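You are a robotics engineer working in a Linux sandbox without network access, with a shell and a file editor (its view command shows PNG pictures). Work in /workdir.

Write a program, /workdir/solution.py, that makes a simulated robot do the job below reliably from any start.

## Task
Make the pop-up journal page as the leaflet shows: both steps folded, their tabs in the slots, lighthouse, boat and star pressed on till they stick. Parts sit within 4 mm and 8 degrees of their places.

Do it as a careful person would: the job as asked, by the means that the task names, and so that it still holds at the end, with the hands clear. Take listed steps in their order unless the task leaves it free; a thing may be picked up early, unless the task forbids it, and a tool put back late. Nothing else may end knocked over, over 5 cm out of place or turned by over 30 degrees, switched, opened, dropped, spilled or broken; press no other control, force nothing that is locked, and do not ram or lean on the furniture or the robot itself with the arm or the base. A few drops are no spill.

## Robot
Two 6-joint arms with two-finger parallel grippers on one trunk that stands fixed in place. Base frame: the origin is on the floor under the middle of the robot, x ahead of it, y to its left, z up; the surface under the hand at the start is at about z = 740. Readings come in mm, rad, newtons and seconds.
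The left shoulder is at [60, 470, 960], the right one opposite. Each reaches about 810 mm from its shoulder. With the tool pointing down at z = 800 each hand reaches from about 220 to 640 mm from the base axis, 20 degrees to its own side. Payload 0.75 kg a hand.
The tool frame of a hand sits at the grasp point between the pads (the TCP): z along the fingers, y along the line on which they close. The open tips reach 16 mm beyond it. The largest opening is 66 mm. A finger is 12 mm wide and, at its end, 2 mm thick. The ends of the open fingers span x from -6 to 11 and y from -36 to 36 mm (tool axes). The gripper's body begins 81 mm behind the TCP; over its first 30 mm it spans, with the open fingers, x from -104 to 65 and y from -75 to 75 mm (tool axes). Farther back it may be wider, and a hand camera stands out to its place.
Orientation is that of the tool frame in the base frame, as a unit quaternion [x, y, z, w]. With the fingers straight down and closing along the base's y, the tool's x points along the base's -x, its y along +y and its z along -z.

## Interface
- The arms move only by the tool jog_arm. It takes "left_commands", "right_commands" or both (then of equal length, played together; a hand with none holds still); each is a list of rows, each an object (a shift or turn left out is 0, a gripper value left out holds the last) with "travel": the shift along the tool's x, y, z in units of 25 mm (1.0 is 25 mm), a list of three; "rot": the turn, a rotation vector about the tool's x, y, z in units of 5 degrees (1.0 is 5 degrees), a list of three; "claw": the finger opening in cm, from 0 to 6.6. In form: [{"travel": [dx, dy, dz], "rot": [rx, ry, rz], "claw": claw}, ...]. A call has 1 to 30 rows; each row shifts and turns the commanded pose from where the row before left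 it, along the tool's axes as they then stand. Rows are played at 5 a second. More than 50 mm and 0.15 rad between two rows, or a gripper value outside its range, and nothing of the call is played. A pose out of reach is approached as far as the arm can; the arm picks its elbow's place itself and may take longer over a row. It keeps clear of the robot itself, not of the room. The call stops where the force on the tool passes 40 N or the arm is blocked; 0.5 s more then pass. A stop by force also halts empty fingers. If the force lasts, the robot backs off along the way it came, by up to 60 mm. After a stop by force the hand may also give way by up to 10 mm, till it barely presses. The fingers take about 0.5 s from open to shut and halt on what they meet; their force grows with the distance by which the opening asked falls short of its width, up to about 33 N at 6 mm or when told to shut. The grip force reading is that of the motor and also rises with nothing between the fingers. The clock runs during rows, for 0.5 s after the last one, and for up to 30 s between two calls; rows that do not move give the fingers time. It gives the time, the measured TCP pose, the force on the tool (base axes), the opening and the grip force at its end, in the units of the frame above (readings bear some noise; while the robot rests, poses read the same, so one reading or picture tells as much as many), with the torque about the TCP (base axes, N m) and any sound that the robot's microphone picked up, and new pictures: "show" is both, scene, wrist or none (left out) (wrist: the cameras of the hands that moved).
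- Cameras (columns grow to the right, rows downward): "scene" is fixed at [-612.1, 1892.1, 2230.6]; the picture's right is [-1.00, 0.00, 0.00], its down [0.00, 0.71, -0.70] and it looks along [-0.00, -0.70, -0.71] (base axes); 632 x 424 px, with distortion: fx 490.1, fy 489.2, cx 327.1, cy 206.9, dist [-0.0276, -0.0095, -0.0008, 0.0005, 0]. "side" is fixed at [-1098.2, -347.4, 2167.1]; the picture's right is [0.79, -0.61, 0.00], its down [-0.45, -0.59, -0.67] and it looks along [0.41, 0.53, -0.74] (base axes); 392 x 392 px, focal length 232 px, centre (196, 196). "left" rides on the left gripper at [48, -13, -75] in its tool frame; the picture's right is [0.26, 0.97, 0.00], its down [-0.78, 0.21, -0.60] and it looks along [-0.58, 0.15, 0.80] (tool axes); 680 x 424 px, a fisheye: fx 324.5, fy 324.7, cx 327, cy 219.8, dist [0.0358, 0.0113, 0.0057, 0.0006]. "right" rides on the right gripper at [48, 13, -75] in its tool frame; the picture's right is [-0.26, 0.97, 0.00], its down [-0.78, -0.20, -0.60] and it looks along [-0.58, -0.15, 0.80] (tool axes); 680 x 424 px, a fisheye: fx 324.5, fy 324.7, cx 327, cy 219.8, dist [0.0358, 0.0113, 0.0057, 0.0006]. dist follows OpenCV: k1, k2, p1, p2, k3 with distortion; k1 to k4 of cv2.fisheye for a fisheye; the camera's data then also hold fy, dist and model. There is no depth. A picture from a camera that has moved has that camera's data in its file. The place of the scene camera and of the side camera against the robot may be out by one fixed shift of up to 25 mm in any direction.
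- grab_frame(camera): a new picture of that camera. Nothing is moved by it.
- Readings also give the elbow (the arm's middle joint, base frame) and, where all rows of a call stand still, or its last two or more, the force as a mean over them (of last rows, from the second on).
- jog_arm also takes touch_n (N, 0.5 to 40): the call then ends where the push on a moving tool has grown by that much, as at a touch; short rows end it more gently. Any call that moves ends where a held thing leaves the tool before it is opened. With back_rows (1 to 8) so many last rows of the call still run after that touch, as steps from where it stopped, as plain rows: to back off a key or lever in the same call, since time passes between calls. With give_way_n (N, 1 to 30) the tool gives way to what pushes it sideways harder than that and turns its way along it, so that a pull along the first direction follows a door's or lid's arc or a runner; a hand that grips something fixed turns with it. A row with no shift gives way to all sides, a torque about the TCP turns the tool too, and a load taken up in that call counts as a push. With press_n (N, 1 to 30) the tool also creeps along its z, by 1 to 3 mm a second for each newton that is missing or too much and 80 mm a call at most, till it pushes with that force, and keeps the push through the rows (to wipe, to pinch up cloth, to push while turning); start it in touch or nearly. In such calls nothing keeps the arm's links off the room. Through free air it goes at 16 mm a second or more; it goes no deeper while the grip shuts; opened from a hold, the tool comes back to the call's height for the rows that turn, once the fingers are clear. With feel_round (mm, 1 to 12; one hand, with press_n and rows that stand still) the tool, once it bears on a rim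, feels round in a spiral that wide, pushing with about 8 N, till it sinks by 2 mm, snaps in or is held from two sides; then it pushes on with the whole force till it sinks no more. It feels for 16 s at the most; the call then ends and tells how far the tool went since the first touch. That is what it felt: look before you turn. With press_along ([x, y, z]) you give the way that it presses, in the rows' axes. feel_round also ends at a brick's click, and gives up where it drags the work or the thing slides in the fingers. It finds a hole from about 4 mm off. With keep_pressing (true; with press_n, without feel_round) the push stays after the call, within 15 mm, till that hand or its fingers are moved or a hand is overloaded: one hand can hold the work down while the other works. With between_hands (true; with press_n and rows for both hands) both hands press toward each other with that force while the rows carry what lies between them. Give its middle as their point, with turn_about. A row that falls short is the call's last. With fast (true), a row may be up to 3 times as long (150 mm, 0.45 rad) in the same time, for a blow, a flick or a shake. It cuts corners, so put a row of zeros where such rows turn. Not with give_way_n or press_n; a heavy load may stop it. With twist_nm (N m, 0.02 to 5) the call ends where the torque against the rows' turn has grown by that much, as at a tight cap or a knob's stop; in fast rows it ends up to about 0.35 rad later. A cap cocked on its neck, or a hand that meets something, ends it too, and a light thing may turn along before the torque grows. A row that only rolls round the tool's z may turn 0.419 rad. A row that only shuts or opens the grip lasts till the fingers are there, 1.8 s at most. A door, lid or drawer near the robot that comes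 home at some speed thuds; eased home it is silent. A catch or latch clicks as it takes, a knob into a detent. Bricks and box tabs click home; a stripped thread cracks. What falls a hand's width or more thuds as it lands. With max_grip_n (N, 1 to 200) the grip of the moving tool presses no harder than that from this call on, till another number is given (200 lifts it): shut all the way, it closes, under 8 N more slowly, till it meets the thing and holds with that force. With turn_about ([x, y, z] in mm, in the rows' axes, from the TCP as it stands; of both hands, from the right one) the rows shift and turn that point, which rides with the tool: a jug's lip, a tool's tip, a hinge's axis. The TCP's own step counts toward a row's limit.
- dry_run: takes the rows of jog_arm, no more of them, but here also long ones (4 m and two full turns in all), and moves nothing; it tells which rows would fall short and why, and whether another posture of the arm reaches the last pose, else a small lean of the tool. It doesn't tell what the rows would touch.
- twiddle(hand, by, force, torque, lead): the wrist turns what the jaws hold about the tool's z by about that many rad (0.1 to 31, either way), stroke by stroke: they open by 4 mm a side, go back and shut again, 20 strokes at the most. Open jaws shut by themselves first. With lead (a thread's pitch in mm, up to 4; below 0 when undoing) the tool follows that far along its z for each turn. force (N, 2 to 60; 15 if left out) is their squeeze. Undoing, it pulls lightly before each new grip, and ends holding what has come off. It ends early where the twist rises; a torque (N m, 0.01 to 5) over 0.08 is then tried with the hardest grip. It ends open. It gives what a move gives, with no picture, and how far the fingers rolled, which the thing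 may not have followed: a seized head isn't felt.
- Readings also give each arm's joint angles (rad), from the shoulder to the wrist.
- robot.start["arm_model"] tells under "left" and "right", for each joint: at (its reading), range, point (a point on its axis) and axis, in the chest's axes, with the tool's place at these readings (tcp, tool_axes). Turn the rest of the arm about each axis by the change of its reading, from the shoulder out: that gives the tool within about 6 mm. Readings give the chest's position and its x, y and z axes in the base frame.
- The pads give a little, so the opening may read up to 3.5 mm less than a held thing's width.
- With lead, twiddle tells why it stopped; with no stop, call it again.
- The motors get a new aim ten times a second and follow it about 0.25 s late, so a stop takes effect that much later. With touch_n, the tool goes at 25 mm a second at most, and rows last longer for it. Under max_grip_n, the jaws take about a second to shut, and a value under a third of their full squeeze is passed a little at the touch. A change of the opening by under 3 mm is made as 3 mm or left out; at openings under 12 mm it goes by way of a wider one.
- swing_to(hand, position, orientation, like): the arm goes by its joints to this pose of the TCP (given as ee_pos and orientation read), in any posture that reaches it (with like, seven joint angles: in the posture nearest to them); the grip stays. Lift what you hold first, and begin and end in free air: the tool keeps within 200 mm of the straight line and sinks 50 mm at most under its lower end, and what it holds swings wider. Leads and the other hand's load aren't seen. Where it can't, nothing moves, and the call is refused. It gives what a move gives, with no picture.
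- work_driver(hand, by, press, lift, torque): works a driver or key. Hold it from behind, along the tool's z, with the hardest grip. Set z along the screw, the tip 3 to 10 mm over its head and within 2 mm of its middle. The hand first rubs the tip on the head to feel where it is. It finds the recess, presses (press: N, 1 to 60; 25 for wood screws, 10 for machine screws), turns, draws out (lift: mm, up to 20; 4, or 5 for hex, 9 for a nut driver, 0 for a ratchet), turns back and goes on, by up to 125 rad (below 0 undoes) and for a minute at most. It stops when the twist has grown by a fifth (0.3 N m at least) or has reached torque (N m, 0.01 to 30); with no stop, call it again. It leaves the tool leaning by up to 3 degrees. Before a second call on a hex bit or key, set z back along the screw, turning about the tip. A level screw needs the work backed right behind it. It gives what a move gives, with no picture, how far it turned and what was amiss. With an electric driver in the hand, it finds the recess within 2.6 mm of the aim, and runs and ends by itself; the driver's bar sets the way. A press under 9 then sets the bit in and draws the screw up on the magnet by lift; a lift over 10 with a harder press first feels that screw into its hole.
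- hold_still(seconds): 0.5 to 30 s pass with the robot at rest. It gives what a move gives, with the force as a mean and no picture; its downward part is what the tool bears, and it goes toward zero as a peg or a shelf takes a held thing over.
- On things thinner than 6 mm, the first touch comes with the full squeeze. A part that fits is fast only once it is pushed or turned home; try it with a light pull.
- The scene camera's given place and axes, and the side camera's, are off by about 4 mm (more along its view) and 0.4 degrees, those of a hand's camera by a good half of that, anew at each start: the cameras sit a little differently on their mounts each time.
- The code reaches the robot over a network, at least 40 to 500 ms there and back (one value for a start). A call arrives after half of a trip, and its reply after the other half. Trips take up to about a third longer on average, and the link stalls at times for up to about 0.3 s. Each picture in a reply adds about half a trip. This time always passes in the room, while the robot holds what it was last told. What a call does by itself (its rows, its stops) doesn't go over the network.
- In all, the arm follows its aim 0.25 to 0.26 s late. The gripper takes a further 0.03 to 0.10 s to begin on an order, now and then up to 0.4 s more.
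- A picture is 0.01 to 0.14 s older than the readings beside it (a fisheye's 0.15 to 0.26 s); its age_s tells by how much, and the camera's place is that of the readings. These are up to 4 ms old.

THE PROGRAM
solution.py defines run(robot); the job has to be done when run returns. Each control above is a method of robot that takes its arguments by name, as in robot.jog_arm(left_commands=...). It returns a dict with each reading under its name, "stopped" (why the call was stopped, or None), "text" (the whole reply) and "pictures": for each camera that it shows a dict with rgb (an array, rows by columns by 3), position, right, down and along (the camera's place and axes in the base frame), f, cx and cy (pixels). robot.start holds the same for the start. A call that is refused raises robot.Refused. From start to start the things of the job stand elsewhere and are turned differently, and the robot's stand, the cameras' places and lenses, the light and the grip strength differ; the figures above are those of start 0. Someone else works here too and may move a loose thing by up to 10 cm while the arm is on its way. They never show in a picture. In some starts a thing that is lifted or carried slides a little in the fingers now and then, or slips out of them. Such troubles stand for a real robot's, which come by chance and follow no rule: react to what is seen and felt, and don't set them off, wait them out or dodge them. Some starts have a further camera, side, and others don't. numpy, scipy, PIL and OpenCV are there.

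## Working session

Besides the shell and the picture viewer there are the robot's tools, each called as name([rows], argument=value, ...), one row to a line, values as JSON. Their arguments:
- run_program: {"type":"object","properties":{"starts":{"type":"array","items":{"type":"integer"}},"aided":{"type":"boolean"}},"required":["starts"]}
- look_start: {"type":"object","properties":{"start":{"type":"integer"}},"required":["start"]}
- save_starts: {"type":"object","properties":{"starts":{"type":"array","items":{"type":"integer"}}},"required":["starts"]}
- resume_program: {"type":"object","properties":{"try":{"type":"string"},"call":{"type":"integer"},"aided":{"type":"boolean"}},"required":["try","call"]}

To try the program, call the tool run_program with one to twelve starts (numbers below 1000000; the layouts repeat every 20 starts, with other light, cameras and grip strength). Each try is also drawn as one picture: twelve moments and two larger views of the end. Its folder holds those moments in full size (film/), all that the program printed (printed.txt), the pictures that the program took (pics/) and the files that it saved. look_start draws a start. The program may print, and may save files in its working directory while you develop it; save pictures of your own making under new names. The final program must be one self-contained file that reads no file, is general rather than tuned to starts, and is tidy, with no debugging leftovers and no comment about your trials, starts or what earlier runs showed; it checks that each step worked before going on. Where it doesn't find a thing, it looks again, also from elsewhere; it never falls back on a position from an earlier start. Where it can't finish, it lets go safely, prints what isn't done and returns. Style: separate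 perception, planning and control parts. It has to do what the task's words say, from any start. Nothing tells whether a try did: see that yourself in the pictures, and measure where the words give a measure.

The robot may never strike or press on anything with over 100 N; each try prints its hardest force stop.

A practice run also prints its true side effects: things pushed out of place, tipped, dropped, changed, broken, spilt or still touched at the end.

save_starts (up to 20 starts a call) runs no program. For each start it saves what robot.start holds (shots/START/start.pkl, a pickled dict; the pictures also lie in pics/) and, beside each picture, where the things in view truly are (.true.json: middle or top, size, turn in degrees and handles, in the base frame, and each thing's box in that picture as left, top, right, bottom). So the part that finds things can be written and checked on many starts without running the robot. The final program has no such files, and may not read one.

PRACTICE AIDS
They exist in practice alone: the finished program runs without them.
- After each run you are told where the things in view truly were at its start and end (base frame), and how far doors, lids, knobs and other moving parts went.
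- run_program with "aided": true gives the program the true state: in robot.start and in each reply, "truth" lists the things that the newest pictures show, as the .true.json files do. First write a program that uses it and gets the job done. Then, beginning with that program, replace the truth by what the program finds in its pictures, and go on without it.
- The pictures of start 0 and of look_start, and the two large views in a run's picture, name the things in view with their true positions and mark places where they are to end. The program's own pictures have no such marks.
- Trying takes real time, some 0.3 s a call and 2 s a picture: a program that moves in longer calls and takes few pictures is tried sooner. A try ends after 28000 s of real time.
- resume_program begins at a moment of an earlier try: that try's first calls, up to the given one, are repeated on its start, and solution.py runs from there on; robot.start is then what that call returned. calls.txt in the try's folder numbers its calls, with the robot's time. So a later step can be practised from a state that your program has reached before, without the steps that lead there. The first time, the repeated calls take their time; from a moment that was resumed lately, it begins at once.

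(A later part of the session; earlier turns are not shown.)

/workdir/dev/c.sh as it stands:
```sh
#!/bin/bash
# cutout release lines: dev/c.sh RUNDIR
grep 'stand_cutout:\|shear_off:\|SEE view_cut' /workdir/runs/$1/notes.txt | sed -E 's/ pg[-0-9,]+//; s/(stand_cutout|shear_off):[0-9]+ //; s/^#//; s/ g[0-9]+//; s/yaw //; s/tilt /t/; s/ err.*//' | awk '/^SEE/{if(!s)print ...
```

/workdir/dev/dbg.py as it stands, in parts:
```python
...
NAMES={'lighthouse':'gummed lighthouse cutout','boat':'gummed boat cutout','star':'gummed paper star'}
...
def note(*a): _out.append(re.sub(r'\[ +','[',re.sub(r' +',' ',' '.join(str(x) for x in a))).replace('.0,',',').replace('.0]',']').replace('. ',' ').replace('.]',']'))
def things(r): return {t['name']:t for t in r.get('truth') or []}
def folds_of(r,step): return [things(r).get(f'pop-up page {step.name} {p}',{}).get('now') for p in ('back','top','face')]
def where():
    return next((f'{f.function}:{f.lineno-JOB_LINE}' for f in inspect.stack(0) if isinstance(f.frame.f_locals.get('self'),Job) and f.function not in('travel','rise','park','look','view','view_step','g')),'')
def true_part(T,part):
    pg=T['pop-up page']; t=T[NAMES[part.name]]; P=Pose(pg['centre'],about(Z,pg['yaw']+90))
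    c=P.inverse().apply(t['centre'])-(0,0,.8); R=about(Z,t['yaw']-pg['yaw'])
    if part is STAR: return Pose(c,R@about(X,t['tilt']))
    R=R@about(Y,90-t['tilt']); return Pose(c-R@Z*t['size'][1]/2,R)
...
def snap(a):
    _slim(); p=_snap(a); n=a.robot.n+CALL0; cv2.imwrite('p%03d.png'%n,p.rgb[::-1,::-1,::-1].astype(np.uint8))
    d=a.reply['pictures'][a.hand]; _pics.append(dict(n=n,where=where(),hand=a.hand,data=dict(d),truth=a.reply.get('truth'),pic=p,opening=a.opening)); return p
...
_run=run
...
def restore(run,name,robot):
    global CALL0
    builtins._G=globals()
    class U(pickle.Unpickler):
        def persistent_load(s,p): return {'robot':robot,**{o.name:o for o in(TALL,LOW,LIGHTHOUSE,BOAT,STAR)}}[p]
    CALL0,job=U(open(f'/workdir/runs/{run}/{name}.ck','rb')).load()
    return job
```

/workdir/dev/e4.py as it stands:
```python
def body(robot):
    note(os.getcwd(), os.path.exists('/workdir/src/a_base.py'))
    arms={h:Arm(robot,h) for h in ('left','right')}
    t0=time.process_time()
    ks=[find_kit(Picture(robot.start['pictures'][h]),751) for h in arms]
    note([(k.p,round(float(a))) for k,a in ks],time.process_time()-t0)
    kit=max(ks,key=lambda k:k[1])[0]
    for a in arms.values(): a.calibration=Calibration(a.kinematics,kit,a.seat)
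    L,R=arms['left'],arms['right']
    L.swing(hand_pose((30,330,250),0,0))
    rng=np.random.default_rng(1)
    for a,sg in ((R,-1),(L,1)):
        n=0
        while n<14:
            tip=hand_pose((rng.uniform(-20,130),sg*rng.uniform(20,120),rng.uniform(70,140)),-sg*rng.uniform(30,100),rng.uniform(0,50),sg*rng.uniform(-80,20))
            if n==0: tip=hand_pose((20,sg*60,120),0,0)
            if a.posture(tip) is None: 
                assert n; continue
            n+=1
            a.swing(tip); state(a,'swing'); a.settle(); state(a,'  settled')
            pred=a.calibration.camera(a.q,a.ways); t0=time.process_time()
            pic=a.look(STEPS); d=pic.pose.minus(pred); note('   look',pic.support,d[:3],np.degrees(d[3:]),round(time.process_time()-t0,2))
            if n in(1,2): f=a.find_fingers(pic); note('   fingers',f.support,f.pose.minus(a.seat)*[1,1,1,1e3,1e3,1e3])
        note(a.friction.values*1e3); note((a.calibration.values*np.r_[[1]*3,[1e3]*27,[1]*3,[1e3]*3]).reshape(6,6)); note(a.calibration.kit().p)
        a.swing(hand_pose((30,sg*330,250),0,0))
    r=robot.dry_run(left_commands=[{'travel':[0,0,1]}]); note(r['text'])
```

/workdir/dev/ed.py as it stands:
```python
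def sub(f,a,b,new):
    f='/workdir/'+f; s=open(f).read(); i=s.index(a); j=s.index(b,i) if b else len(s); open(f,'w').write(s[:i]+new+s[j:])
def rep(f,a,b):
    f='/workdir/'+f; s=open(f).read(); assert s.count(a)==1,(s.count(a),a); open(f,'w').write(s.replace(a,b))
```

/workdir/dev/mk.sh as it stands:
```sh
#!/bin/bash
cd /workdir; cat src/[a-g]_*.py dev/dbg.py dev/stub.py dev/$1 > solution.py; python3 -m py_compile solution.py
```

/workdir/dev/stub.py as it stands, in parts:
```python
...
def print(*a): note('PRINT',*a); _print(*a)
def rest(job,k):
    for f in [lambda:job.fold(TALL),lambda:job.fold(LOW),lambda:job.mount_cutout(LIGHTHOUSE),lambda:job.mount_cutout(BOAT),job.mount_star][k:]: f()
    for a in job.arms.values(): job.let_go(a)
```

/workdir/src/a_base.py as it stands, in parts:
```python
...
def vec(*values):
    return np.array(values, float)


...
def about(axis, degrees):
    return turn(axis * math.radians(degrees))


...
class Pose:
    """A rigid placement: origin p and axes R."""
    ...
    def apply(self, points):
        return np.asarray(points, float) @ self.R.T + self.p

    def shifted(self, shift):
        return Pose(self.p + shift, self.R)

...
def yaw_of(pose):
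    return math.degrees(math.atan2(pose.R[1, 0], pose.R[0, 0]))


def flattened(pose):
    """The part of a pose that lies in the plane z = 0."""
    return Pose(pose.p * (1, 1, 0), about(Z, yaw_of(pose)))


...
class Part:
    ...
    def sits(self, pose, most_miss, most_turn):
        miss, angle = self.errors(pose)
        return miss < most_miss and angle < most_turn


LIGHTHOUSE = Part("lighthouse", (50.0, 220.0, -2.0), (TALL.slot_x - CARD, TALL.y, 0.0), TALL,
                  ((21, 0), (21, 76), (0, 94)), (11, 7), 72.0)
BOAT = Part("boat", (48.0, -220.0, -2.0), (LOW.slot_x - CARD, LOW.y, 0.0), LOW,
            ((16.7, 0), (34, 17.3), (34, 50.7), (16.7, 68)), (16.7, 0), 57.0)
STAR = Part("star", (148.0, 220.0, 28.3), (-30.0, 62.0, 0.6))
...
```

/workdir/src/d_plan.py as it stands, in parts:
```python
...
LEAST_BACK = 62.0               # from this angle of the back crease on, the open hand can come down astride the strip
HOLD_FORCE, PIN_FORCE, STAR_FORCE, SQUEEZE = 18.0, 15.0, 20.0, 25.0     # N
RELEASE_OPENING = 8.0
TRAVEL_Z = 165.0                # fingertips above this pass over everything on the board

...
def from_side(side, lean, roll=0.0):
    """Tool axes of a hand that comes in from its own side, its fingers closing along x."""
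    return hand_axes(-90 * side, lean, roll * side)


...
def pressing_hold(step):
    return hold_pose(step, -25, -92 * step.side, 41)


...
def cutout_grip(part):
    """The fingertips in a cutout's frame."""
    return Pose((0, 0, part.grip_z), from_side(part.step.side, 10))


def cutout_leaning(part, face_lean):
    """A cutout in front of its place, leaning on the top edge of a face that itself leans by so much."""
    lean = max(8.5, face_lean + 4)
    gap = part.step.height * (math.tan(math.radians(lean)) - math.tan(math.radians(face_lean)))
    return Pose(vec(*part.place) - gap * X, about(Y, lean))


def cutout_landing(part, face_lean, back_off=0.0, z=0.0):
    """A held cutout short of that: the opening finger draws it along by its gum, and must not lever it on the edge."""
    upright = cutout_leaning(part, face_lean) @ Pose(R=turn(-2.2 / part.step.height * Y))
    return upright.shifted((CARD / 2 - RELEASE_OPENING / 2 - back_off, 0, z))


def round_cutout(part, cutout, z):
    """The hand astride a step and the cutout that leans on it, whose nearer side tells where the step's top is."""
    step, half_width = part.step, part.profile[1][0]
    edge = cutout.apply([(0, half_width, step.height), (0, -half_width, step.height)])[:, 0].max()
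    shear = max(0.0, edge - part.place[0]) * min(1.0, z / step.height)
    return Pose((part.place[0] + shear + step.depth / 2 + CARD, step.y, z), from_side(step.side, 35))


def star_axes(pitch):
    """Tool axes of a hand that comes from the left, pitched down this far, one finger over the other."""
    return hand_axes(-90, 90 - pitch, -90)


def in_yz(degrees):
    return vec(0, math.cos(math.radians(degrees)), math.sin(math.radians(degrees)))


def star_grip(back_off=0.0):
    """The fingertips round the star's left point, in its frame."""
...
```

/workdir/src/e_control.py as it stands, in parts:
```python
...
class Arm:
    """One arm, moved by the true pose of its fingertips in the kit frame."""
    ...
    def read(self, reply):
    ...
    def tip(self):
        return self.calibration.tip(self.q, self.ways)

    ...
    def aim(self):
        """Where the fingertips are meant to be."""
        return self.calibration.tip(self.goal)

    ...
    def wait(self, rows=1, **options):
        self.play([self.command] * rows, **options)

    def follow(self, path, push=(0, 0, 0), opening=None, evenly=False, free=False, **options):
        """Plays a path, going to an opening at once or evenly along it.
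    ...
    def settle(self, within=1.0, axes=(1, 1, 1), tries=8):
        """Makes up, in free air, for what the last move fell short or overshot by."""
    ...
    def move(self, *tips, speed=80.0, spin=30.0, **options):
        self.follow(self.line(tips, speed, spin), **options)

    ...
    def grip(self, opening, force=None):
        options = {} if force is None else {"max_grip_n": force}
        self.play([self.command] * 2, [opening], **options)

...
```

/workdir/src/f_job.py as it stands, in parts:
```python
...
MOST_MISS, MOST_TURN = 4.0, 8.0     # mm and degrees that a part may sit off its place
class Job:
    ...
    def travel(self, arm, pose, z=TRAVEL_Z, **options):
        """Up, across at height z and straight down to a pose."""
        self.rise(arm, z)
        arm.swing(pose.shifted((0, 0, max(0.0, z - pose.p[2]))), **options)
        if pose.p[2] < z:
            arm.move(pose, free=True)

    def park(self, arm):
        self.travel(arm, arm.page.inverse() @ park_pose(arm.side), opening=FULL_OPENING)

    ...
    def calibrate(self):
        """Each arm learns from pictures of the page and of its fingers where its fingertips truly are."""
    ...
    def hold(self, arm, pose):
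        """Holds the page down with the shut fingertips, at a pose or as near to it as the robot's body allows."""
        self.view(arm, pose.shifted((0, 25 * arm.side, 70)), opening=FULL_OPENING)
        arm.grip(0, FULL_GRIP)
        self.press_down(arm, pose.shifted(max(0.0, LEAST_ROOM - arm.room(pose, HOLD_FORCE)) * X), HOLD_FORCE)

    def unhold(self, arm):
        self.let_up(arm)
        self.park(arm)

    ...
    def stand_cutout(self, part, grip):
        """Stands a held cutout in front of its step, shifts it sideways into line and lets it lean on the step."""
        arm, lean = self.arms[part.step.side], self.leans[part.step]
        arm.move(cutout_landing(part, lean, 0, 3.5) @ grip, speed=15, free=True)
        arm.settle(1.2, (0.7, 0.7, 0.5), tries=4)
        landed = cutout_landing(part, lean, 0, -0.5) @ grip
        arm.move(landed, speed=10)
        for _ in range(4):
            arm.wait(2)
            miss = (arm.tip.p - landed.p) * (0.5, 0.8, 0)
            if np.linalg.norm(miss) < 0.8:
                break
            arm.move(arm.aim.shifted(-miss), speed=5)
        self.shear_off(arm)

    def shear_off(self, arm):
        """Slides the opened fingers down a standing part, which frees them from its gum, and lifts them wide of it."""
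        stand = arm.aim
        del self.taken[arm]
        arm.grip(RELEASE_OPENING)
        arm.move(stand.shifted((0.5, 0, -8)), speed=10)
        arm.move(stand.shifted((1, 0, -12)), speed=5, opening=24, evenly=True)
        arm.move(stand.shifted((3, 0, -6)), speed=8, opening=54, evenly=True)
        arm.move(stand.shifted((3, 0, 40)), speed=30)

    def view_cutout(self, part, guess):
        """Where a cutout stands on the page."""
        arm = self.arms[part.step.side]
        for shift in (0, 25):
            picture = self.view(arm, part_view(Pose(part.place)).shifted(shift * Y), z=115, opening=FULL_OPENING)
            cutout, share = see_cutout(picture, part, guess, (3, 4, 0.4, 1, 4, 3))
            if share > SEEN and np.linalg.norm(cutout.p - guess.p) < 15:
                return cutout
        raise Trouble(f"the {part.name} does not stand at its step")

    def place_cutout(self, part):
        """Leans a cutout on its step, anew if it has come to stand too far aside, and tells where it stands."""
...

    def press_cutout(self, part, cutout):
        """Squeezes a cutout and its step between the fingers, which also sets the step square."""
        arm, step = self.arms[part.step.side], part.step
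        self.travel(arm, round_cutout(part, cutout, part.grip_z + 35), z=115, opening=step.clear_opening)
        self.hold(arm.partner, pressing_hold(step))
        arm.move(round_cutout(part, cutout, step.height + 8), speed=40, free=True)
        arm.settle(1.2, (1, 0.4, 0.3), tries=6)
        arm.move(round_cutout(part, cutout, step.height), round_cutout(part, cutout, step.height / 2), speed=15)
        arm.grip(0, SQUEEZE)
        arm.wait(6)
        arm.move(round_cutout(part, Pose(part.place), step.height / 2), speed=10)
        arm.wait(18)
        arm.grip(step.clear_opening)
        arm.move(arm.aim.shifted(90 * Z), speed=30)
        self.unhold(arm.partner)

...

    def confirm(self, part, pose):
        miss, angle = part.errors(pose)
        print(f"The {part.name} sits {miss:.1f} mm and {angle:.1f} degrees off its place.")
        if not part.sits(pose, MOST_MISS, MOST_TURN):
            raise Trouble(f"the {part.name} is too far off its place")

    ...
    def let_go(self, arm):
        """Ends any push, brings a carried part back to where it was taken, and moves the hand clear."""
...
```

```bash
cd /workdir; cat > dev/h1.py <<'E'
def body(robot):
    job=restore('063_start33','press_cutout.lighthouse',robot); part,cutout=job.args; WATCH[0]=part
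    arm,step=job.arms[1],part.step
    job.travel(arm, round_cutout(part, cutout, part.grip_z + 35), z=115, opening=step.clear_opening)
    job.hold(arm.partner, pressing_hold(step))
    arm.move(round_cutout(part, cutout, step.height + 8), speed=40, free=True)
    arm.settle(1.2, (1, 0.4, 0.3), tries=6)
    arm.move(round_cutout(part, cutout, step.height), round_cutout(part, cutout, step.height / 2), speed=15)
    at=round_cutout(part, Pose(part.place), step.height / 2).shifted(-2.5*X)
    def state():
        T=things(arm.reply); f=folds_of(arm.reply,step); t=T[NAMES[part.name]]
        return 'face %.1f tilt %d'%(sum(f)-180,t['tilt']), true_part(T,part).p, 'm',arm.tip.p-at.p
    def cycle(force,rows,push,tag=''):
        arm.grip(0,force); arm.wait(5)
        arm.move(at,speed=10,push=push); arm.wait(rows)
        a=state()
        arm.grip(54); arm.follow([arm.goal]*2); arm.wait(4)
        note('CYCLE',force,rows,push,tag,*a,'->',*state())
        arm.move(at,speed=10,free=True); arm.settle(1.5,tries=3)
    for force,rows in ((2,2),(4,2),(8,2),(25,2),(25,18),(25,18)):
        cycle(force,rows,(0,0,0))
    for f in (3,6,10):
        for d in ((0,1,0),(0,-1,0),(0,0,-1)):
            cycle(25,12,tuple(f*x for x in d)); cycle(25,12,(0,0,0),'again')
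E
dev/mk.sh h1.py
```

```text
(no output)
```

resume_program(try="063_start33", call=199, aided=true)

```text
start 33: the program ran to its end; ended at 812 s after 238 calls; force stops 0; side effects: popup page is still touched; picture: runs/064_start33/film.png
truly, at the start (base frame, mm): gummed lighthouse cutout middle [402.0, 200.0, 796.0], turned -90.0 degrees; gummed boat cutout middle [400.0, -240.0, 783.0], turned -90.0 degrees; gummed paper star middle [500.0, 200.0, 779.0], turned -90.0 degrees; pop-up page middle [352.0, -20.0, 750.0], turned -90.0 degrees; pop-up page tall step back middle [448.0, 38.0, 750.0], turned to 0.1 degrees (shut 90.0, open 0.0); pop-up page tall step top middle [493.0, 38.0, 750.0], turned to 0.0 degrees (shut 90.0, open 0.0); pop-up page low step back middle [441.0, -72.0, 750.0], turned to 0.1 degrees (shut 90.0, open 0.0); pop-up project board middle [430.0, -20.0, 759.0], turned -90.0 degrees; pop-up page tall step face middle [538.0, 38.0, 750.0], turned to 0.0 degrees (shut 90.0, open 0.0); pop-up page low step top middle [486.0, -72.0, 750.0], turned to 0.0 degrees (shut 90.0, open 0.0); pop-up page low step face middle [531.0, -72.0, 750.0], turned to 0.0 degrees (shut 90.0, open 0.0); pop-up leaflet middle [712.0, -14.0, 873.0], turned -91.0 degrees
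truly, at the end (base frame, mm): gummed lighthouse cutout middle [380.0, 46.0, 799.0], turned -88.0 degrees; gummed boat cutout middle [402.0, -239.0, 783.0], turned -90.0 degrees; gummed paper star middle [502.0, 201.0, 779.0], turned -90.0 degrees; pop-up page tall step top middle [401.0, 47.0, 802.0], turned to 88.9 degrees (shut 90.0, open 0.0); pop-up page tall step face middle [382.0, 47.0, 777.0], turned to 92.2 degrees (shut 90.0, open 0.0); pop-up page tall step back middle [420.0, 48.0, 776.0], turned to 90.2 degrees (shut 90.0, open 0.0); pop-up page low step face middle [374.0, -64.0, 771.0], turned to 87.8 degrees (shut 90.0, open 0.0); pop-up project board middle [432.0, -19.0, 759.0], turned -90.0 degrees; pop-up page low step top middle [401.0, -63.0, 789.0], turned to 91.5 degrees (shut 90.0, open 0.0); pop-up page middle [353.0, -13.0, 750.0], turned -88.0 degrees; pop-up page low step back middle [426.0, -62.0, 769.0], turned to 86.7 degrees (shut 90.0, open 0.0); pop-up leaflet middle [712.0, -14.0, 873.0], turned -91.0 degrees
truly, parts that move: pop-up page tall step back turns from 90 (shut) to 0 (open) degrees: 0.1 at the start, -0 to 131.9 on the way, 90.2 at the end; pop-up page tall step top turns from 90 (shut) to 0 (open) degrees: 0 at the start, 0 to 111.6 on the way, 88.9 at the end; pop-up page low step back turns from 90 (shut) to 0 (open) degrees: 0.1 at the start, 0 to 88 on the way, 86.7 at the end; pop-up page tall step face turns from 90 (shut) to 0 (open) degrees: 0 at the start, 0 to 98.7 on the way, 92.2 at the end; pop-up page low step top turns from 90 (shut) to 0 (open) degrees: 0 at the start, 0 to 112.3 on the way, 91.5 at the end; pop-up page low step face turns from 90 (shut) to 0 (open) degrees: 0 at the start, 0 to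 98.6 on the way, 87.8 at the end
```

```bash
cd /workdir; grep CYCLE runs/064_start33/notes.txt; grep -v CYCLE runs/064_start33/notes.txt | sed -n 12,32p | cut -c1-140
```

```text
CYCLE 2 2 (0, 0, 0) face 92.2 tilt 92 [30.6 57 0.2] m [1.3 1.1 -3 ] -> face 92.2 tilt 92 [29.6 58 0.2] m [-1.3 -0.4 -1.7]
CYCLE 4 2 (0, 0, 0) face 92.2 tilt 92 [30.6 57 1.2] m [3.3 1 2.1] -> face 92.2 tilt 92 [30.6 58 1.2] m [3.9 0.4 3.2]
CYCLE 8 2 (0, 0, 0) face 92.9 tilt 93 [30.5 58 0.3] m [2.1 2.4 -1.3] -> face 92.9 tilt 93 [31.5 58 0.3] m [-0.5 1.6 -2.2]
CYCLE 25 2 (0, 0, 0) face 92.8 tilt 93 [30.5 58 1.3] m [1.9 -0.7 1.5] -> face 92.6 tilt 93 [31.5 58 0.3] m [1.1 -1.8 2.5]
CYCLE 25 18 (0, 0, 0) face 91.8 tilt 92 [31.6 57.5 0.2] m [2.1 1 0.2] -> face 91.8 tilt 92 [31.6 56.5 0.2] m [1.1 -1.2 0.6]
CYCLE 25 18 (0, 0, 0) face 91.3 tilt 91 [30.8 57.5 0.2] m [2.5 0.1 1.4] -> face 91.3 tilt 91 [30.8 57.5 0.2] m [2.5 -1.1 1.8]
CYCLE 25 12 (0, 3, 0) face 91.2 tilt 91 [30.8 57 0.2] m [0.1 1.6 -0.8] -> face 91.1 tilt 91 [30.8 57 0.2] m [-2 -0 -0.8]
CYCLE 25 12 (0, 0, 0) again face 90.8 tilt 91 [31.8 57 0.2] m [0.9 0.8 -1.7] -> face 90.8 tilt 91 [31.8 57 0.2] m [0.9 1.4 -2.7]
CYCLE 25 12 (0, -3, 0) face 91.6 tilt 92 [31.6 57 0.2] m [0.4 -0.9 -0.6] -> face 91.5 tilt 92 [31.6 57 0.2] m [1 0.8 -0.6]
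CYCLE 25 12 (0, 0, 0) again face 91.0 tilt 91 [31.8 57 1.2] m [0.8 1.2 0.2] -> face 90.9 tilt 91 [31.8 57 0.2] m [0.8 -0.1 1.6]
CYCLE 25 12 (0, 0, -3) face 91.5 tilt 91 [30.8 57 0.2] m [1.4 -1 0.2] -> face 91.5 tilt 91 [30.8 57 0.2] m [0 -2.4 -1.3]
CYCLE 25 12 (0, 0, 0) again face 91.6 tilt 92 [30.7 58 1.2] m [-0.4 0.7 -0.8] -> face 91.6 tilt 92 [30.7 58 0.2] m [-0.5 2.2 -1 ]
CYCLE 25 12 (0, 6, 0) face 91.0 tilt 91 [30.8 57 0.2] m [1.6 -1.8 0.6] -> face 90.1 tilt 90 [31 57 1.2] m [0.3 -2.5 -0.6]
CYCLE 25 12 (0, 0, 0) again face 91.1 tilt 91 [30.9 58 1.2] m [0.5 0.1 -1.5] -> face 91.1 tilt 91 [30.9 58 0.2] m [0.7 0.4 -1 ]
CYCLE 25 12 (0, -6, 0) face 90.7 tilt 91 [30.9 58 1.2] m [0.2 0.5 -0.5] -> face 91.7 tilt 92 [30.7 58 0.2] m [0.4 1.1 0.4]
CYCLE 25 12 (0, 0, 0) again face 90.9 tilt 91 [30.9 58 0.2] m [0.6 0.8 1 ] -> face 90.8 tilt 91 [30.9 58 0.2] m [0.9 0.1 1.8]
CYCLE 25 12 (0, 0, -6) face 91.1 tilt 91 [30.8 57 0.2] m [1.2 -0.4 -1.5] -> face 91.0 tilt 91 [30.8 57 0.2] m [-0.4 0.9 -6.1]
CYCLE 25 12 (0, 0, 0) again face 90.7 tilt 91 [30.8 57 0.2] m [0.4 -0.7 1.1] -> face 90.7 tilt 91 [30.8 57 0.2] m [-0.2 0.2 0.9]
CYCLE 25 12 (0, 10, 0) face 90.7 tilt 91 [31.9 57.5 1.2] m [-0.5 1.5 1.7] -> face 88.7 tilt 89 [30.2 57.5 1.2] m [-2.3 4.1 0.1]
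CYCLE 25 12 (0, 0, 0) again face 91.6 tilt 92 [31.6 57 0.2] m [1.2 0.4 -0.3] -> face 91.5 tilt 92 [31.6 57 0.2] m [-0.9 0.2 -1.6]
CYCLE 25 12 (0, -10, 0) face 91.9 tilt 92 [30.7 58 0.2] m [-0.9 -0.1 -0.5] -> face 93.7 tilt 94 [31.3 57.6 0.3] m [-1.4 0.1 1 ]
CYCLE 25 12 (0, 0, 0) again face 92.6 tilt 93 [31.5 58 1.3] m [-1.6 0.4 -0.5] -> face 92.6 tilt 93 [31.5 58 1.3] m [-1 0.6 -0 ]
CYCLE 25 12 (0, 0, -10) face 92.2 tilt 92 [30.6 57 1.2] m [-1.1 0.9 0.3] -> face 92.1 tilt 92 [30.6 57 1.2] m [0 3.3 -1.9]
CYCLE 25 12 (0, 0, 0) again face 91.3 tilt 91 [29.9 58 1.2] m [-0.6 0.3 -1.2] -> face 91.3 tilt 91 [29.9 58 1.2] m [-1.3 -0.3 -0.7]
#209 press_down:89 r [-24 -87 3] m [1.5 1.3 -0.1] w 0.0 g20 pg352,-19,0 [17.6 57.2 0.6] yaw -1.0 tilt 76 [91 88 92]
#210 l [50 59 60] m [-1.3 1.2 0.3] w 59.6 g0 pg352,-19,0 [17.6 57.2 0.6] yaw -1.0 tilt 76 [91 88 92]
#211 l [51 60 60] m [0.2 1.7 -0.4] w 59.6 g0 pg353,-19,0 [16.6 57.2 0.6] yaw -1.0 tilt 76 [91 88 92]
#212 l [49 59 23] m [-2 1.2 -3.2] w 59.6 g0 pg353,-19,-1 [15.6 58.5 0.6] yaw 0.0 tilt 76 [91 88 92]
#213 l [50 59 23] m [-0.8 0.7 -3.1] w 42.0 g3 pg353,-18,0 [30.6 57 0.2] yaw 0.0 tilt 92 [92 88 92]
#214 l [50 59 23] m [-0.7 0.8 -3.1] w 42.0 g3 pg353,-18,0 [30.6 57 0.2] yaw 0.0 tilt 92 [92 88 92]
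#215 l [50 59 23] m [1.3 0.9 -3.1] w 42.0 g3 pg353,-18,0 [30.6 57 0.2] yaw 0.0 tilt 92 [92 88 92]
#216 l [50 59 23] m [1.3 1.1 -3 ] w 42.0 g3 pg353,-18,0 [30.6 57 0.2] yaw 0.0 tilt 92 [92 88 92]
#217 l [48 57 24] m [-1 -0.6 -2 ] w 54.0 g0 pg353,-18,0 [30.6 58 0.2] yaw 0.0 tilt 92 [92 88 92]
#218 l [47 58 24] m [-1.1 -0.4 -1.8] w 54.0 g0 pg353,-18,0 [30.6 58 0.2] yaw 0.0 tilt 92 [92 88 92]
#219 l [47 58 24] m [-1.3 -0.4 -1.7] w 54.0 g0 pg354,-18,0 [29.6 58 0.2] yaw 0.0 tilt 92 [92 88 92]
#220 l [47 58 24] m [-1.4 -0.4 -1.6] w 54.0 g0 pg354,-18,0 [29.6 58 0.2] yaw 0.0 tilt 92 [92 88 92]
#221 l [47 58 25] m [-1.6 -0.2 -0.6] w 54.0 g0 pg354,-18,0 [29.6 58 0.2] yaw 0.0 tilt 92 [92 88 92]
#222 l [51 59 28] m [2.7 0.9 1.8] w 41.4 g5 pg354,-17,0 [30.6 57 1.2] yaw 0.0 tilt 92 [91 88 92]
#223 l [51 59 28] m [3 1 2] w 41.4 g6 pg354,-17,0 [31.6 57 1.2] yaw 0.0 tilt 92 [91 88 92]
#224 l [52 59 28] m [3.1 1 2.1] w 41.4 g5 pg354,-17,0 [31.6 57 1.2] yaw 0.0 tilt 92 [91 88 92]
#225 l [52 59 28] m [3.3 1 2.1] w 41.4 g6 pg355,-17,0 [30.6 57 1.2] yaw 0.0 tilt 92 [91 88 92]
#226 l [52 59 28] m [3.7 0.6 2.5] w 54.3 g0 pg355,-17,0 [30.6 58 1.2] yaw 0.0 tilt 92 [91 88 92]
#227 l [52 59 29] m [3.7 0.5 2.8] w 54.3 g0 pg355,-17,0 [30.6 58 1.2] yaw 0.0 tilt 92 [91 88 92]
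#228 l [52 58 29] m [3.9 0.4 3.2] w 54.3 g0 pg355,-17,0 [30.6 58 1.2] yaw 0.0 tilt 92 [91 88 92]
#229 l [53 58 29] m [4 0.3 3.4] w 54.3 g0 pg355,-17,0 [30.6 58 1.2] yaw 0.0 tilt 92 [91 88 92]
```

```bash
cd /workdir; dev/c.sh 063_start52 | tail -14; for r in runs/06[013]_start*; do echo "$(basename $r) $(grep -B1 'shear_off' $r/notes.txt | grep '^#' | awk '/stand_cutout/{a=$0; printf "\n   "; n=0} {n++; if(n<=3||n==6){ match($0,/ m \[[^]]*\]/); m=substr($0,RSTART+3,RLENGTH-3); match($0,/\[[^]]*\] yaw [-0-9.]+ tilt [0-9]+/); s=substr($0,RSTART,RLENGTH); gsub(/yaw [-0-9.]+ tilt/,"t",s); if(n==1) printf "m%s %s",m,s; else {split(m,q," "); split(s,u," "); printf " |mz%s %s %s%s",q[3],u[1],u[3],u[5]}}}')"; done | cut -c1-130
```

```text
206 l [27 57 61] m [-0.6 -0.4 -0.5] w 7.7 [22.3 58.5 0.6] -5.0 t83 [89 89 92]
207 l [27 58 56] m [-0.8 0.5 -1.4] w 23.7 [21.8 58.3 -0.1] -2.0 t80 [89 89 92]
208 l [29 56 63] m [-1.2 -1.2 0.1] w 54.0 [21.8 58.3 -0.1] -2.0 t80 [89 89 92]
209 l [29 57 108] m [-1.1 0.3 -0.7] w 54.0 [21.8 58.3 -0.1] -2.0 t80 [89 89 92]
SEE view_cutout ligh [29.6 57.9 46.7] -0.2 sh 1.0
260 r [14 -53 59] m [0.4 0.2 0.5] w 0.8 [8.6 -52 4.3] -1.0 t86 [87 91 90]
261 r [13 -53 56] m [-0.8 0.4 1.6] w 0.8 [7.6 -52 1.3] -1.0 t86 [87 91 90]
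262 r [13 -53 56] m [-0.9 0.2 1.3] w 0.8 [7.6 -52 1.3] -1.0 t86 [87 91 90]
263 r [13 -53 54] m [-0.7 0.1 -0.7] w 7.7 [15.6 -52 0.2] 2.0 t91 [87 91 90]
264 r [13 -53 47] m [-1.5 0 0 ] w 7.7 [14.6 -52 0.2] 2.0 t91 [87 91 90]
265 r [13 -53 43] m [-1.5 0.2 0.1] w 24.1 [14.5 -52.8 -0.2] 2.0 t101 [87 91 90]
266 r [17 -52 50] m [0.7 1.1 1 ] w 54.0 [14.6 -52.6 0.3] 2.0 t110 [87 91 90]
267 r [17 -53 95] m [0.3 0.5 0.1] w 54.0 [11 -52.8 1.2] 2.0 t180 [87 91 90]
SEE view_cutout boat [14.2 -62.9 34.1] 2.5 sh 0.0
060_start11 
   m[-0 -0.8 1.4] [19.3 56 0.6] t 83 |mz1.5] [22.1 0.5]84 |mz-0.9] [23.1 0.5]84
   m[-2.6 1.6 0.4] [7.6 -51.2 0.4] t 84 |mz0.5] [9.6 0.4]84 |mz-2.2] [10.4 0.5]82
060_start12 
   m[1 0.2 1.5] [17.3 57.4 0.6] t 83 |mz1.5] [19.5 -0.3]82 |mz-0.3] [18.7 -0.2]81
   m[-0.1 0.2 0.8] [7.9 -51.8 0.3] t 85 |mz0.7] [15.5 0.2]91 |mz-0.3] [15.9 0.2]90
060_start13 
060_start15 
   m[-2.9 -2.6 0.8] [18.3 57 0.6] t 83 |mz0.4] [19.7 -0.2]81 |mz-2.4] [18.8 -0.1]80
   m[1.1 -0.6 1.1] [10 -52.9 0.3] t 85 |mz-1.1] [10.4 0.4]84 |mz-0.8] [9.9 0.5]83
060_start16 
   m[-0 -0.4 1.2] [17.3 58 0.6] t 83 |mz-0.3] [17.6 -0.2]81 |mz-0.4] [17 0.1]79
   m[0.4 -0.8 0.7] [9 -52.9 0.3] t 85 |mz0.8] [12 0.3]85 |mz-2 [11.6 0.3]86
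060_start19 
   m[-0.1 -0 1.2] [19.1 58 0.5] t 84 |mz1.2] [22.1 0.5]84 |mz-0.9] [22.1 0.5]84
   m[0.6 0 0.2] [7 -52 0.3] t 85 |mz0.3] [9.4 0.4]84 |mz-0.8] [10 0.3]85
061_start10 
   m[-1.7 -0.5 0.8] [19.3 58 0.6] t 83 |mz0.8] [23.3 0.6]83 |mz-0.2] [23.3 0.6]83
   m[-0.2 0.4 1.4] [10 -52 0.3] t 85 |mz1.4] [13.1 0.3]85 |mz-0.1] [13 0.3]85
061_start14 
   m[0.6 -0.5 1.5] [17.3 57.4 0.6] t 83 |mz-0.2] [18.4 -0.3]82 |mz-0.1] [17.8 -0.1]80
   m[-0.9 0 1.4] [9 -52.8 0.3] t 85 |mz-1.6] [11.6 0.3]86 |mz-0.2] [11.4 0.4]84
061_start17 
   m[0.8 -1.2 1.6] [18.3 55.4 0.6] t 83 |mz1.8] [20.3 0.6]83 |mz-0.5] [20.5 0.7]82
   m[-0.9 1.5 0.6] [10.6 -50.7 0.6] t 81 |mz0 [11.4 0.8]79 |mz-0.9] [10.7 0.2]76
061_start18 
   m[0.4 -0.8 1.5] [18.3 57 0.6] t 83 |mz-1.1] [18.5 -0.3]82 |mz-0.6] [18.6 -0.2]81
   m[0.1 -0.7 0.5] [7.4 -52 0.4] t 84 |mz-1 [9.5 0.4]84 |mz-1.4] [9.9 0.5]83
061_start23 
   m[0.1 -0 1.2] [16.3 57.7 0.6] t 83 |mz1.7] [18.3 0.6]83 |mz-1 [18.4 -0.3]82
   m[-0.2 0.9 0.4] [9.8 -51.6 0.3] t 85 |mz-0.1] [10.7 0.5]83 |mz0.3] [10.5 0.6]81
061_start26 
   m[-0.1 -0.2 1.4] [22.3 58 0.6] t 83 |mz-0.4] [22.5 -0.3]82 |mz-2.2] [22.6 -0.2]81
   m[1.5 -0.2 1.4] [8 -51.9 0.3] t 85 |mz-0.7] [7.9 0.5]83 |mz-1.2] [7.9 0.5]83
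061_start44 
   m[0.2 0.2 1.5] [17.3 58.1 0.6] t 83 |mz1.5] [19.5 -0.3]82 |mz-1.7] [18.5 0.7]82
061_start67 
   m[0.9 0.1 1.3] [21.3 58 0.6] t 83 |mz0.8] [20.6 -0.2]81 |mz-1 [20.8 -0.1]80
063_start18 
   m[2.8 -1.3 1 ] [21.9 56.6 0.4] t 85 |mz-0.8] [21.3 0.6]83 |mz0.1] [21.3 0.6]83 |mz-1 [20.8 -0.1]80
   m[-0 -0.4 0.7] [10.7 -51.2 0.3] t 86 |mz0.8] [12.7 0.3]86 |mz-1.7] [12.2 0.3]85 |mz0.1] [0.9 0.9]63
063_start29 
   m[-0.1 -0.3 1.5] [18.1 56.4 0.5] t 84 |mz1.4] [20.3 0.6]83 |mz0.2] [22.1 0.5]84 |mz-1 [22.5 0.7]82
   m[0.3 -0.3 0.3] [11.4 -52.7 0.4] t 84 |mz0.2] [14 0.3]85 |mz-0.6] [13.4 0.4]84 |mz0.2] [13.4 0.4]84
063_start33 
   m[-0.7 -0.1 1.6] [16.3 58.1 0.6] t 83 |mz-2.8] [16.6 -0.2]81 |mz0.5] [16.8 -0.1]80 |mz-0.6] [17.6 0.6]76
063_start44 
   m[0.1 1.1 1.1] [18.1 58.4 0.5] t 84 |mz1.2] [18.4 0.7]82 |mz-1.5] [19.4 -0.3]82 |mz-1.1] [19.2 0.2]78
   m[-1.9 1.3 0.7] [9.9 -51.8 0.3] t 85 |mz0.3] [14.5 0.3]86 |mz-1.1] [15.1 0.2]87 |mz-0.5] [12.7 0.6]81
063_start52 
   m[0.3 0.2 1.3] [20.1 58.1 0.5] t 84 |mz1.2] [23.1 0.5]84 |mz-0.5] [22.3 0.6]83 |mz-0.7] [21.8 -0.1]80
   m[-0.9 0.2 1.3] [7.6 -52 1.3] t 86 |mz-0.7] [15.6 0.2]91 |mz0 [14.6 0.2]91 |mz0.1] [11 1.2]180
063_start67 
   m[-0 -0.7 1.4] [20.1 57 0.5] t 84 |mz-0.1] [20.5 -0.3]82 |mz-1.9] [20.6 -0.2]81 |mz-1.7] [15 0.2]180
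063_start75 
   m[-1 -0.2 1.2] [19.1 58 0.5] t 84 |mz-0.9] [19.3 0.6]83 |mz-2.7] [18.5 -0.3]82 |mz-0.3] [19.4 0.4]77
   m[0.2 -0.3 1.4] [11.6 -52.8 0.3] t 86 |mz-1.1] [13.9 0.2]90 |mz-0.7] [13.3 0.2]89 |mz-0 [9.9 0.2]76
063_start81 
   m[0.6 1.1 0.9] [19.1 57.5 0.5] t 84 |mz0.2] [19.5 0.7]82 |mz-0.8] [19.5 0.7]82 |mz-0.6] [19.2 0.2]78
   m[-0.5 -0.2 0.1] [8.5 -51.8 1.3] t 86 |mz-0.2] [8.9 1.3]85 |mz-0.1] [9.8 0.5]83 |mz-1 [8.9 -0.1]78grep: runs/060_start13/notes.txt: No such file or directory
```

```bash
cd /workdir; for r in runs/06[013]_start*; do [ -f $r/notes.txt ] && echo "$(basename $r) $(grep ' press_cutout:' $r/notes.txt | grep '^#' | awk '{k=$2; match($0,/ m \[[^ ]*/); m=substr($0,RSTART+4,RLENGTH-4); match($0,/tilt [0-9]+ \[[^]]*\]/); s=substr($0,RSTART+5,RLENGTH-5); split(s,u,/[][ ]+/); L[NR]=sprintf("x%s t%s f%d",m,u[1],u[2]+u[3]+u[4]-180); W[NR]=$0; match($0,/ w [0-9.]+ g[0-9]+/); split(substr($0,RSTART,RLENGTH),g," "); G[NR]=substr(g[3],2)+0} END{for(i=2;i<NR;i++) if(G[i-1]>15&&G[i]<5) printf " || %s > %s > %s",L[i-1],L[i],L[i+1]}')"; done | cut -c1-150
```

```text
060_start11  || x0.6 t90 f90 > x0.5 t90 f90 > x-1 t90 f90 || x1.4 t89 f89 > x-0.9 t89 f89 > x-0.1 t89 f89
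060_start12  || x2.1 t92 f92 > x2.2 t92 f92 > x-0.2 t92 f92 || x1.7 t90 f90 > x1.4 t91 f90 > x-0.4 t91 f90
060_start15  || x1.9 t92 f92 > x-0.1 t92 f92 > x-1.9 t92 f92 || x1.7 t91 f90 > x1.2 t91 f90 > x1.1 t91 f90
060_start16  || x2.3 t92 f92 > x2.6 t92 f92 > x3.2 t92 f92 || x4 t89 f89 > x4 t89 f89 > x3.2 t89 f89
060_start19  || x1.2 t91 f91 > x1.2 t91 f91 > x-1.2 t91 f91 || x3.2 t92 f91 > x3 t92 f91 > x-1.5 t92 f91
061_start10  || x1.3 t91 f91 > x-1.6 t91 f91 > x-0.7 t91 f91 || x2.6 t90 f90 > x2 t90 f90 > x-2.4 t90 f90
061_start14  || x1.4 t93 f92 > x1.6 t93 f92 > x4 t93 f92 || x3.8 t89 f89 > x3.4 t90 f89 > x3.9 t90 f89
061_start17  || x2.5 t92 f92 > x2.5 t92 f92 > x-1.4 t92 f92 || x3.6 t85 f86 > x-0.2 t85 f86 > x0.1 t85 f86 || x4.5 t87 f86 > x-0.2 t87 f86 > x-0.3 t87
061_start18  || x1.6 t92 f91 > x2.9 t92 f91 > x-2.3 t92 f91 || x15.4 t52 f53 > x15.9 t51 f51 > x2.8 t19 f19 || x10.9 t0 f-1 > x0.4 t13 f20 > x0.4 t54 
061_start23  || x1.7 t92 f92 > x2.1 t92 f92 > x-0.5 t92 f92 || x2.8 t89 f89 > x-1.8 t89 f89 > x-0.3 t89 f89
061_start26  || x2.8 t90 f90 > x-1.2 t90 f90 > x-1.3 t90 f89 || x2 t92 f92 > x1 t92 f92 > x0.5 t92 f92
061_start44 
061_start67 
063_start18  || x-0.6 t92 f92 > x-1.1 t92 f92 > x-0.8 t92 f92 || x-0.9 t83 f89 > x-1.1 t89 f88 > x-1.5 t89 f88
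063_start29  || x1 t92 f93 > x-0.2 t92 f93 > x1 t92 f93 || x1.5 t87 f87 > x-1.2 t87 f87 > x-0.6 t87 f87 || x1.2 t88 f88 > x-0.9 t88 f88 > x-1 t88 f88
063_start33  || x0.9 t92 f92 > x0.6 t102 f92 > x-0.3 t180 f92
063_start44  || x-0.7 t93 f93 > x-2 t93 f93 > x-0.4 t93 f93 || x2.5 t88 f89 > x-0.9 t88 f89 > x0 t88 f89
063_start52  || x0.5 t91 f91 > x-0 t92 f91 > x-1.3 t92 f91
063_start67 
063_start75  || x2.5 t89 f89 > x3 t89 f89 > x2.8 t89 f89 || x1.1 t90 f89 > x-0.7 t89 f89 > x-0.1 t89 f89 || x0.9 t90 f90 > x-3.4 t90 f90 > x-0.7 t90 f
063_start81  || x1.4 t91 f91 > x1.5 t91 f91 > x2 t91 f91 || x0.6 t91 f90 > x-0.5 t91 f90 > x-0.6 t91 f90 || x1 t91 f91 > x-0.2 t91 f91 > x0.1 t91 f91 
```

```bash
cd /workdir; cp -r src old/src5; python3 - <<'E'
exec(open('dev/ed.py').read())
rep('src/a_base.py',"(11, 7), 72.0)","(11, 7), 74.0)")
rep('src/a_base.py',"(16.7, 0), 57.0)","(16.7, 0), 58.0)")
rep('src/d_plan.py',"HOLD_FORCE, PIN_FORCE, STAR_FORCE, SQUEEZE = 18.0, 15.0, 20.0, 25.0     # N\nRELEASE_OPENING = 8.0\n",
"HOLD_FORCE, PIN_FORCE, STAR_FORCE = 18.0, 15.0, 20.0     # N\n")
sub('src/d_plan.py','def cutout_leaning','def star_axes','''def cutout_leaning(part, face_lean):
    """A cutout in front of its place, leaning on the top edge of a face that itself leans by so much."""
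    height = part.step.height
    lean = max(face_lean + 6, math.degrees(math.atan(math.tan(math.radians(HELD_LEAN)) + 3.5 / height)))
    gap = height * (math.tan(math.radians(lean)) - math.tan(math.radians(face_lean)))
    return Pose(vec(*part.place) - gap * X, about(Y, lean))


def cutout_landing(part, face_lean, back_off=0.0, z=0.0):
    """A held cutout with its foot at that place, a little more upright so that its gum stays off the edge."""
    return Pose(cutout_leaning(part, face_lean).p + (-back_off, 0, z), about(Y, max(HELD_LEAN, face_lean + 2)))


def round_step(step, z, lean=0.0):
    """The hand astride a step and its cutout, leaning toward the step's back by so much."""
    return Pose((step.slot_x + step.depth / 2, step.y, 0), about(Y, lean)) @ Pose(z * Z, from_side(step.side, 35))


def round_cutout(part, cutout, z):
    """The upright hand astride a step and the cutout that leans on it, whose nearer side tells where the step's top is."""
    step, half_width = part.step, part.profile[1][0]
    edge = cutout.apply([(0, half_width, step.height), (0, -half_width, step.height)])[:, 0].max()
    return round_step(step, z).shifted(max(0.0, edge - part.place[0]) * min(1.0, z / step.height) * X)


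def squeezes(step):
    """Heights and forces (N): a gentle squeeze rights a cutout before its gum takes, firm ones press all of it on."""
    return (step.height - 13, 3.0), (step.height / 2, 25.0), (11.0, 25.0)


''')
rep('src/d_plan.py',"TRAVEL_Z = 165.0 ","HELD_LEAN = 6.0                 # a cutout that is let go at this lean tips toward its step\nTRAVEL_Z = 165.0 ")
sub('src/f_job.py','        self.shear_off(arm)\n\n    def shear_off','    def view_cutout','''        self.shear_off(arm)

    def shear_off(self, arm):
        """Presses a part on its foot and slides the opened fingers down it, which frees them from its gum."""
        stand = arm.aim
        del self.taken[arm]
        arm.move(stand.shifted(-5 * Z), speed=10)
        arm.move(stand.shifted(-8 * Z), speed=5, opening=8)
        if arm.tip.p[2] > stand.p[2] - 5:
            arm.move(stand.shifted(-12 * Z), speed=10)
        upright = Pose(stand.p, flattened(stand).R @ flattened(Pose(R=from_side(arm.side, 10))).R.T @ from_side(arm.side, 10))
        arm.move(upright.shifted((4, 0, -6)), speed=5, spin=6, opening=40, evenly=True)
        arm.move(upright.shifted((7, 0, 40)), speed=30)

''')
sub('src/f_job.py','    def press_cutout','    def confirm','''    def press_cutout(self, part, cutout, lean):
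        """Squeezes a cutout and its step between the fingers, which also sets the step at the lean of the hand."""
        arm, step = self.arms[part.step.side], part.step
        self.hold(arm.partner, pressing_hold(step))
        cutout = self.view_cutout(part, cutout)
        self.travel(arm, round_cutout(part, cutout, part.grip_z + 35), z=115, opening=step.clear_opening)
        arm.move(round_cutout(part, cutout, step.height + 8), speed=40, free=True)
        arm.settle(1.2, (1, 0.4, 0.3), tries=6)
        arm.move(round_cutout(part, cutout, step.height - 5), speed=15)
        for z, force in squeezes(step):
            arm.move(round_step(step, z, lean), speed=15)
            arm.grip(0, force)
            arm.wait(15)
            arm.grip(step.clear_opening)
        arm.move(round_step(step, 100, lean), speed=30)
        self.unhold(arm.partner)

    def mount_cutout(self, part):
        cutout, lean = self.place_cutout(part), 0.0
        for _ in range(3):
            self.press_cutout(part, cutout, lean)
            cutout = self.view_cutout(part, Pose(part.place))
            if part.sits(cutout, 0.7 * MOST_MISS, 0.5 * MOST_TURN):
                break
            lean -= 0.7 * math.degrees(cutout.R[0, 2])
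        self.confirm(part, cutout)
        self.park(self.arms[part.step.side])

''')
E
cat src/[a-g]_*.py > /tmp/all.py; python3 - <<'E'
exec(open('/tmp/all.py').read())
np.set_printoptions(precision=2,suppress=True)
for p in (LIGHTHOUSE,BOAT):
    for fl in (-1,0,3,6):
        a=cutout_leaning(p,fl); b=cutout_landing(p,fl); print(p.name,fl,a.p,np.degrees(a.R[0,2]).round(1),np.degrees(b.R[0,2]).round(1))
for s in (1,-1):
    R=about(Y,6)@from_side(s,10); st=Pose(R=R); print(yaw_of(st),yaw_of(Pose(R=from_side(s,10))))
E
```

```text
lighthouse -1 [20.53 58.    0.  ] 9.7 6.0
lighthouse 0 [21.43 58.    0.  ] 9.7 6.0
lighthouse 3 [24.16 58.    0.  ] 9.7 6.0
lighthouse 6 [24.81 58.    0.  ] 11.9 8.0
boat -1 [  8.24 -52.     0.  ] 11.1 6.0
boat 0 [  8.91 -52.     0.  ] 11.1 6.0
boat 3 [ 10.9 -52.    0. ] 11.1 6.0
boat 6 [ 12.32 -52.     0.  ] 11.9 8.0
91.05590974608131 90.00000000000001
-91.05590974608131 -90.00000000000001
```

```bash
cd /workdir; python3 - <<'E'
exec(open('dev/ed.py').read())
sub('src/f_job.py','        self.shear_off(arm)\n\n    def shear_off','    def view_cutout','''        clear = Pose(arm.aim.p + (4, 0, -5), cutout_grip(part).R)
        self.shear_off(arm)
        arm.move(clear, speed=4, opening=40, evenly=True)
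        arm.move(clear.shifted((3, 0, 45)), speed=30)

    def shear_off(self, arm):
        """Presses a part on its foot and slides the opened fingers down it, which frees them from its gum."""
        stand = arm.aim
        del self.taken[arm]
        arm.move(stand.shifted(-5 * Z), speed=10)
        arm.move(stand.shifted(-8 * Z), speed=5, opening=8)
        if arm.tip.p[2] > stand.p[2] - 5:
            arm.move(stand.shifted(-12 * Z), speed=10)

''')
E
cat > dev/g7.py <<'E'
_grip=Arm.grip
def grip(a,opening,force=None):
    _grip(a,opening,force)
    if where().startswith('press_cutout') and opening>50 and os.environ.get('NO') is None and SNAP[0]: SNAP[0]-=1; a.snap()
Arm.grip=grip
SNAP=[0]
def body(robot):
    job=Job(robot); job.calibrate()
    try: rest(job,0)
    except Trouble as e:
        print('Stopped',e)
        for a in job.arms.values(): job.let_go(a)
        return
    print('The page is done.')
E
cat > dev/g1.py <<'E'
def body(robot): _run(robot)
E
cat > dev/r.sh <<'E'
#!/bin/bash
# compact cutout history of runs: dev/r.sh 065
for r in /workdir/runs/$1_start*; do echo "== $(basename $r)"; python3 - $r <<'P'
import re,sys
out=[];last=None
L=open(sys.argv[1]+'/notes.txt').read().split('\n')
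rows=[]
for l in L:
    m=re.match(r'#(\d+) (stand_cutout|shear_off|press_cutout):(\d+) . \[[^]]*\] m \[([^]]*)\] w ([\d.]+) g(\d+) pg(\S+) \[([^]]*)\] yaw (\S+) tilt (\d+) \[([^]]*)\]',l)
    if m: rows.append(m.groups())
    elif l.startswith('SEE view_cutout') or l.startswith('PRINT'): rows.append(l)
s=''
for i,r in enumerate(rows):
    if isinstance(r,str):
        if r.startswith('PRINT'): s+=' '+r[6:].replace(' mm and ','mm/').replace(' degrees off its place.','').replace('The ','').replace(' sits','')+'\n'
        continue
    n,f,ln,m,w,g,pg,p,yaw,t,fo=r; m=m.split(); p=p.split(); face=sum(map(int,fo.split()))-180
    nx=rows[i+1] if i+1<len(rows) and not isinstance(rows[i+1],str) else None
    if f=='stand_cutout' and nx and nx[1]=='shear_off' and float(w)<3: s+=f'land {p[0]},{p[1]} t{t} f{face}'
    elif f=='shear_off': s+=f' |z{m[2]} {p[0]} t{t}'
    elif f=='stand_cutout' and float(w)>30 and not nx: s+=f' |up {p[0]},{p[1]} t{t} f{face}\n '
    elif f=='press_cutout' and nx and float(w)<float(nx[4])-4 and int(g)>1: s+=f' [x{m[0]} t{t} f{face}>t{nx[9]}]'
print(s.rstrip())
P
done
E
chmod +x dev/r.sh; dev/mk.sh g1.py; dev/r.sh 063 | head -12
```

```text
== 063_start18
land 21.9,56.6 t85 f90 |z-0.8 21.3 t83 |z0.1 21.3 t83 |z-0 20.8 t80 |z-0.7 20.8 t80 |z-1 20.8 t80 [x-0.6 t92 f92>t92] lighthouse 0.5mm/1.4
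land 10.7,-51.2 t86 f85 |z0.8 12.7 t86 |z-1.7 12.2 t85 |z-3.5 13.2 t85 |z-0.2 0.9 t63 |z0.1 0.9 t63 [x-0.9 t83 f89>t89] boat 1.8mm/1.4
 star 0.9mm/0.6
 page is done.
== 063_start29
land 18.1,56.4 t84 f91 |z1.4 20.3 t83 |z0.2 22.1 t84 |z-0.6 22.5 t82 |z-1.4 22.5 t82 |z-1 22.5 t82 [x1 t92 f93>t92] lighthouse 1.9mm/1.3
land 11.4,-52.7 t84 f85 |z0.2 14 t85 |z-0.6 13.4 t84 |z-1.2 13.4 t84 |z-0.3 13.4 t84 |z0.2 13.4 t84 [x1.5 t87 f87>t87] [x1.2 t88 f88>t88] boat 2.7mm/2.6
 star 1.9mm/0.4
 page is done.
== 063_start33
land 16.3,58.1 t83 f91 |z-2.8 16.6 t81 |z0.5 16.8 t80 |z-0.5 17.6 t76 |z-1.1 17.6 t76 |z-0.6 17.6 t76 [x0.9 t92 f92>t102] Stopped the lighthouse does not stand at its step
```

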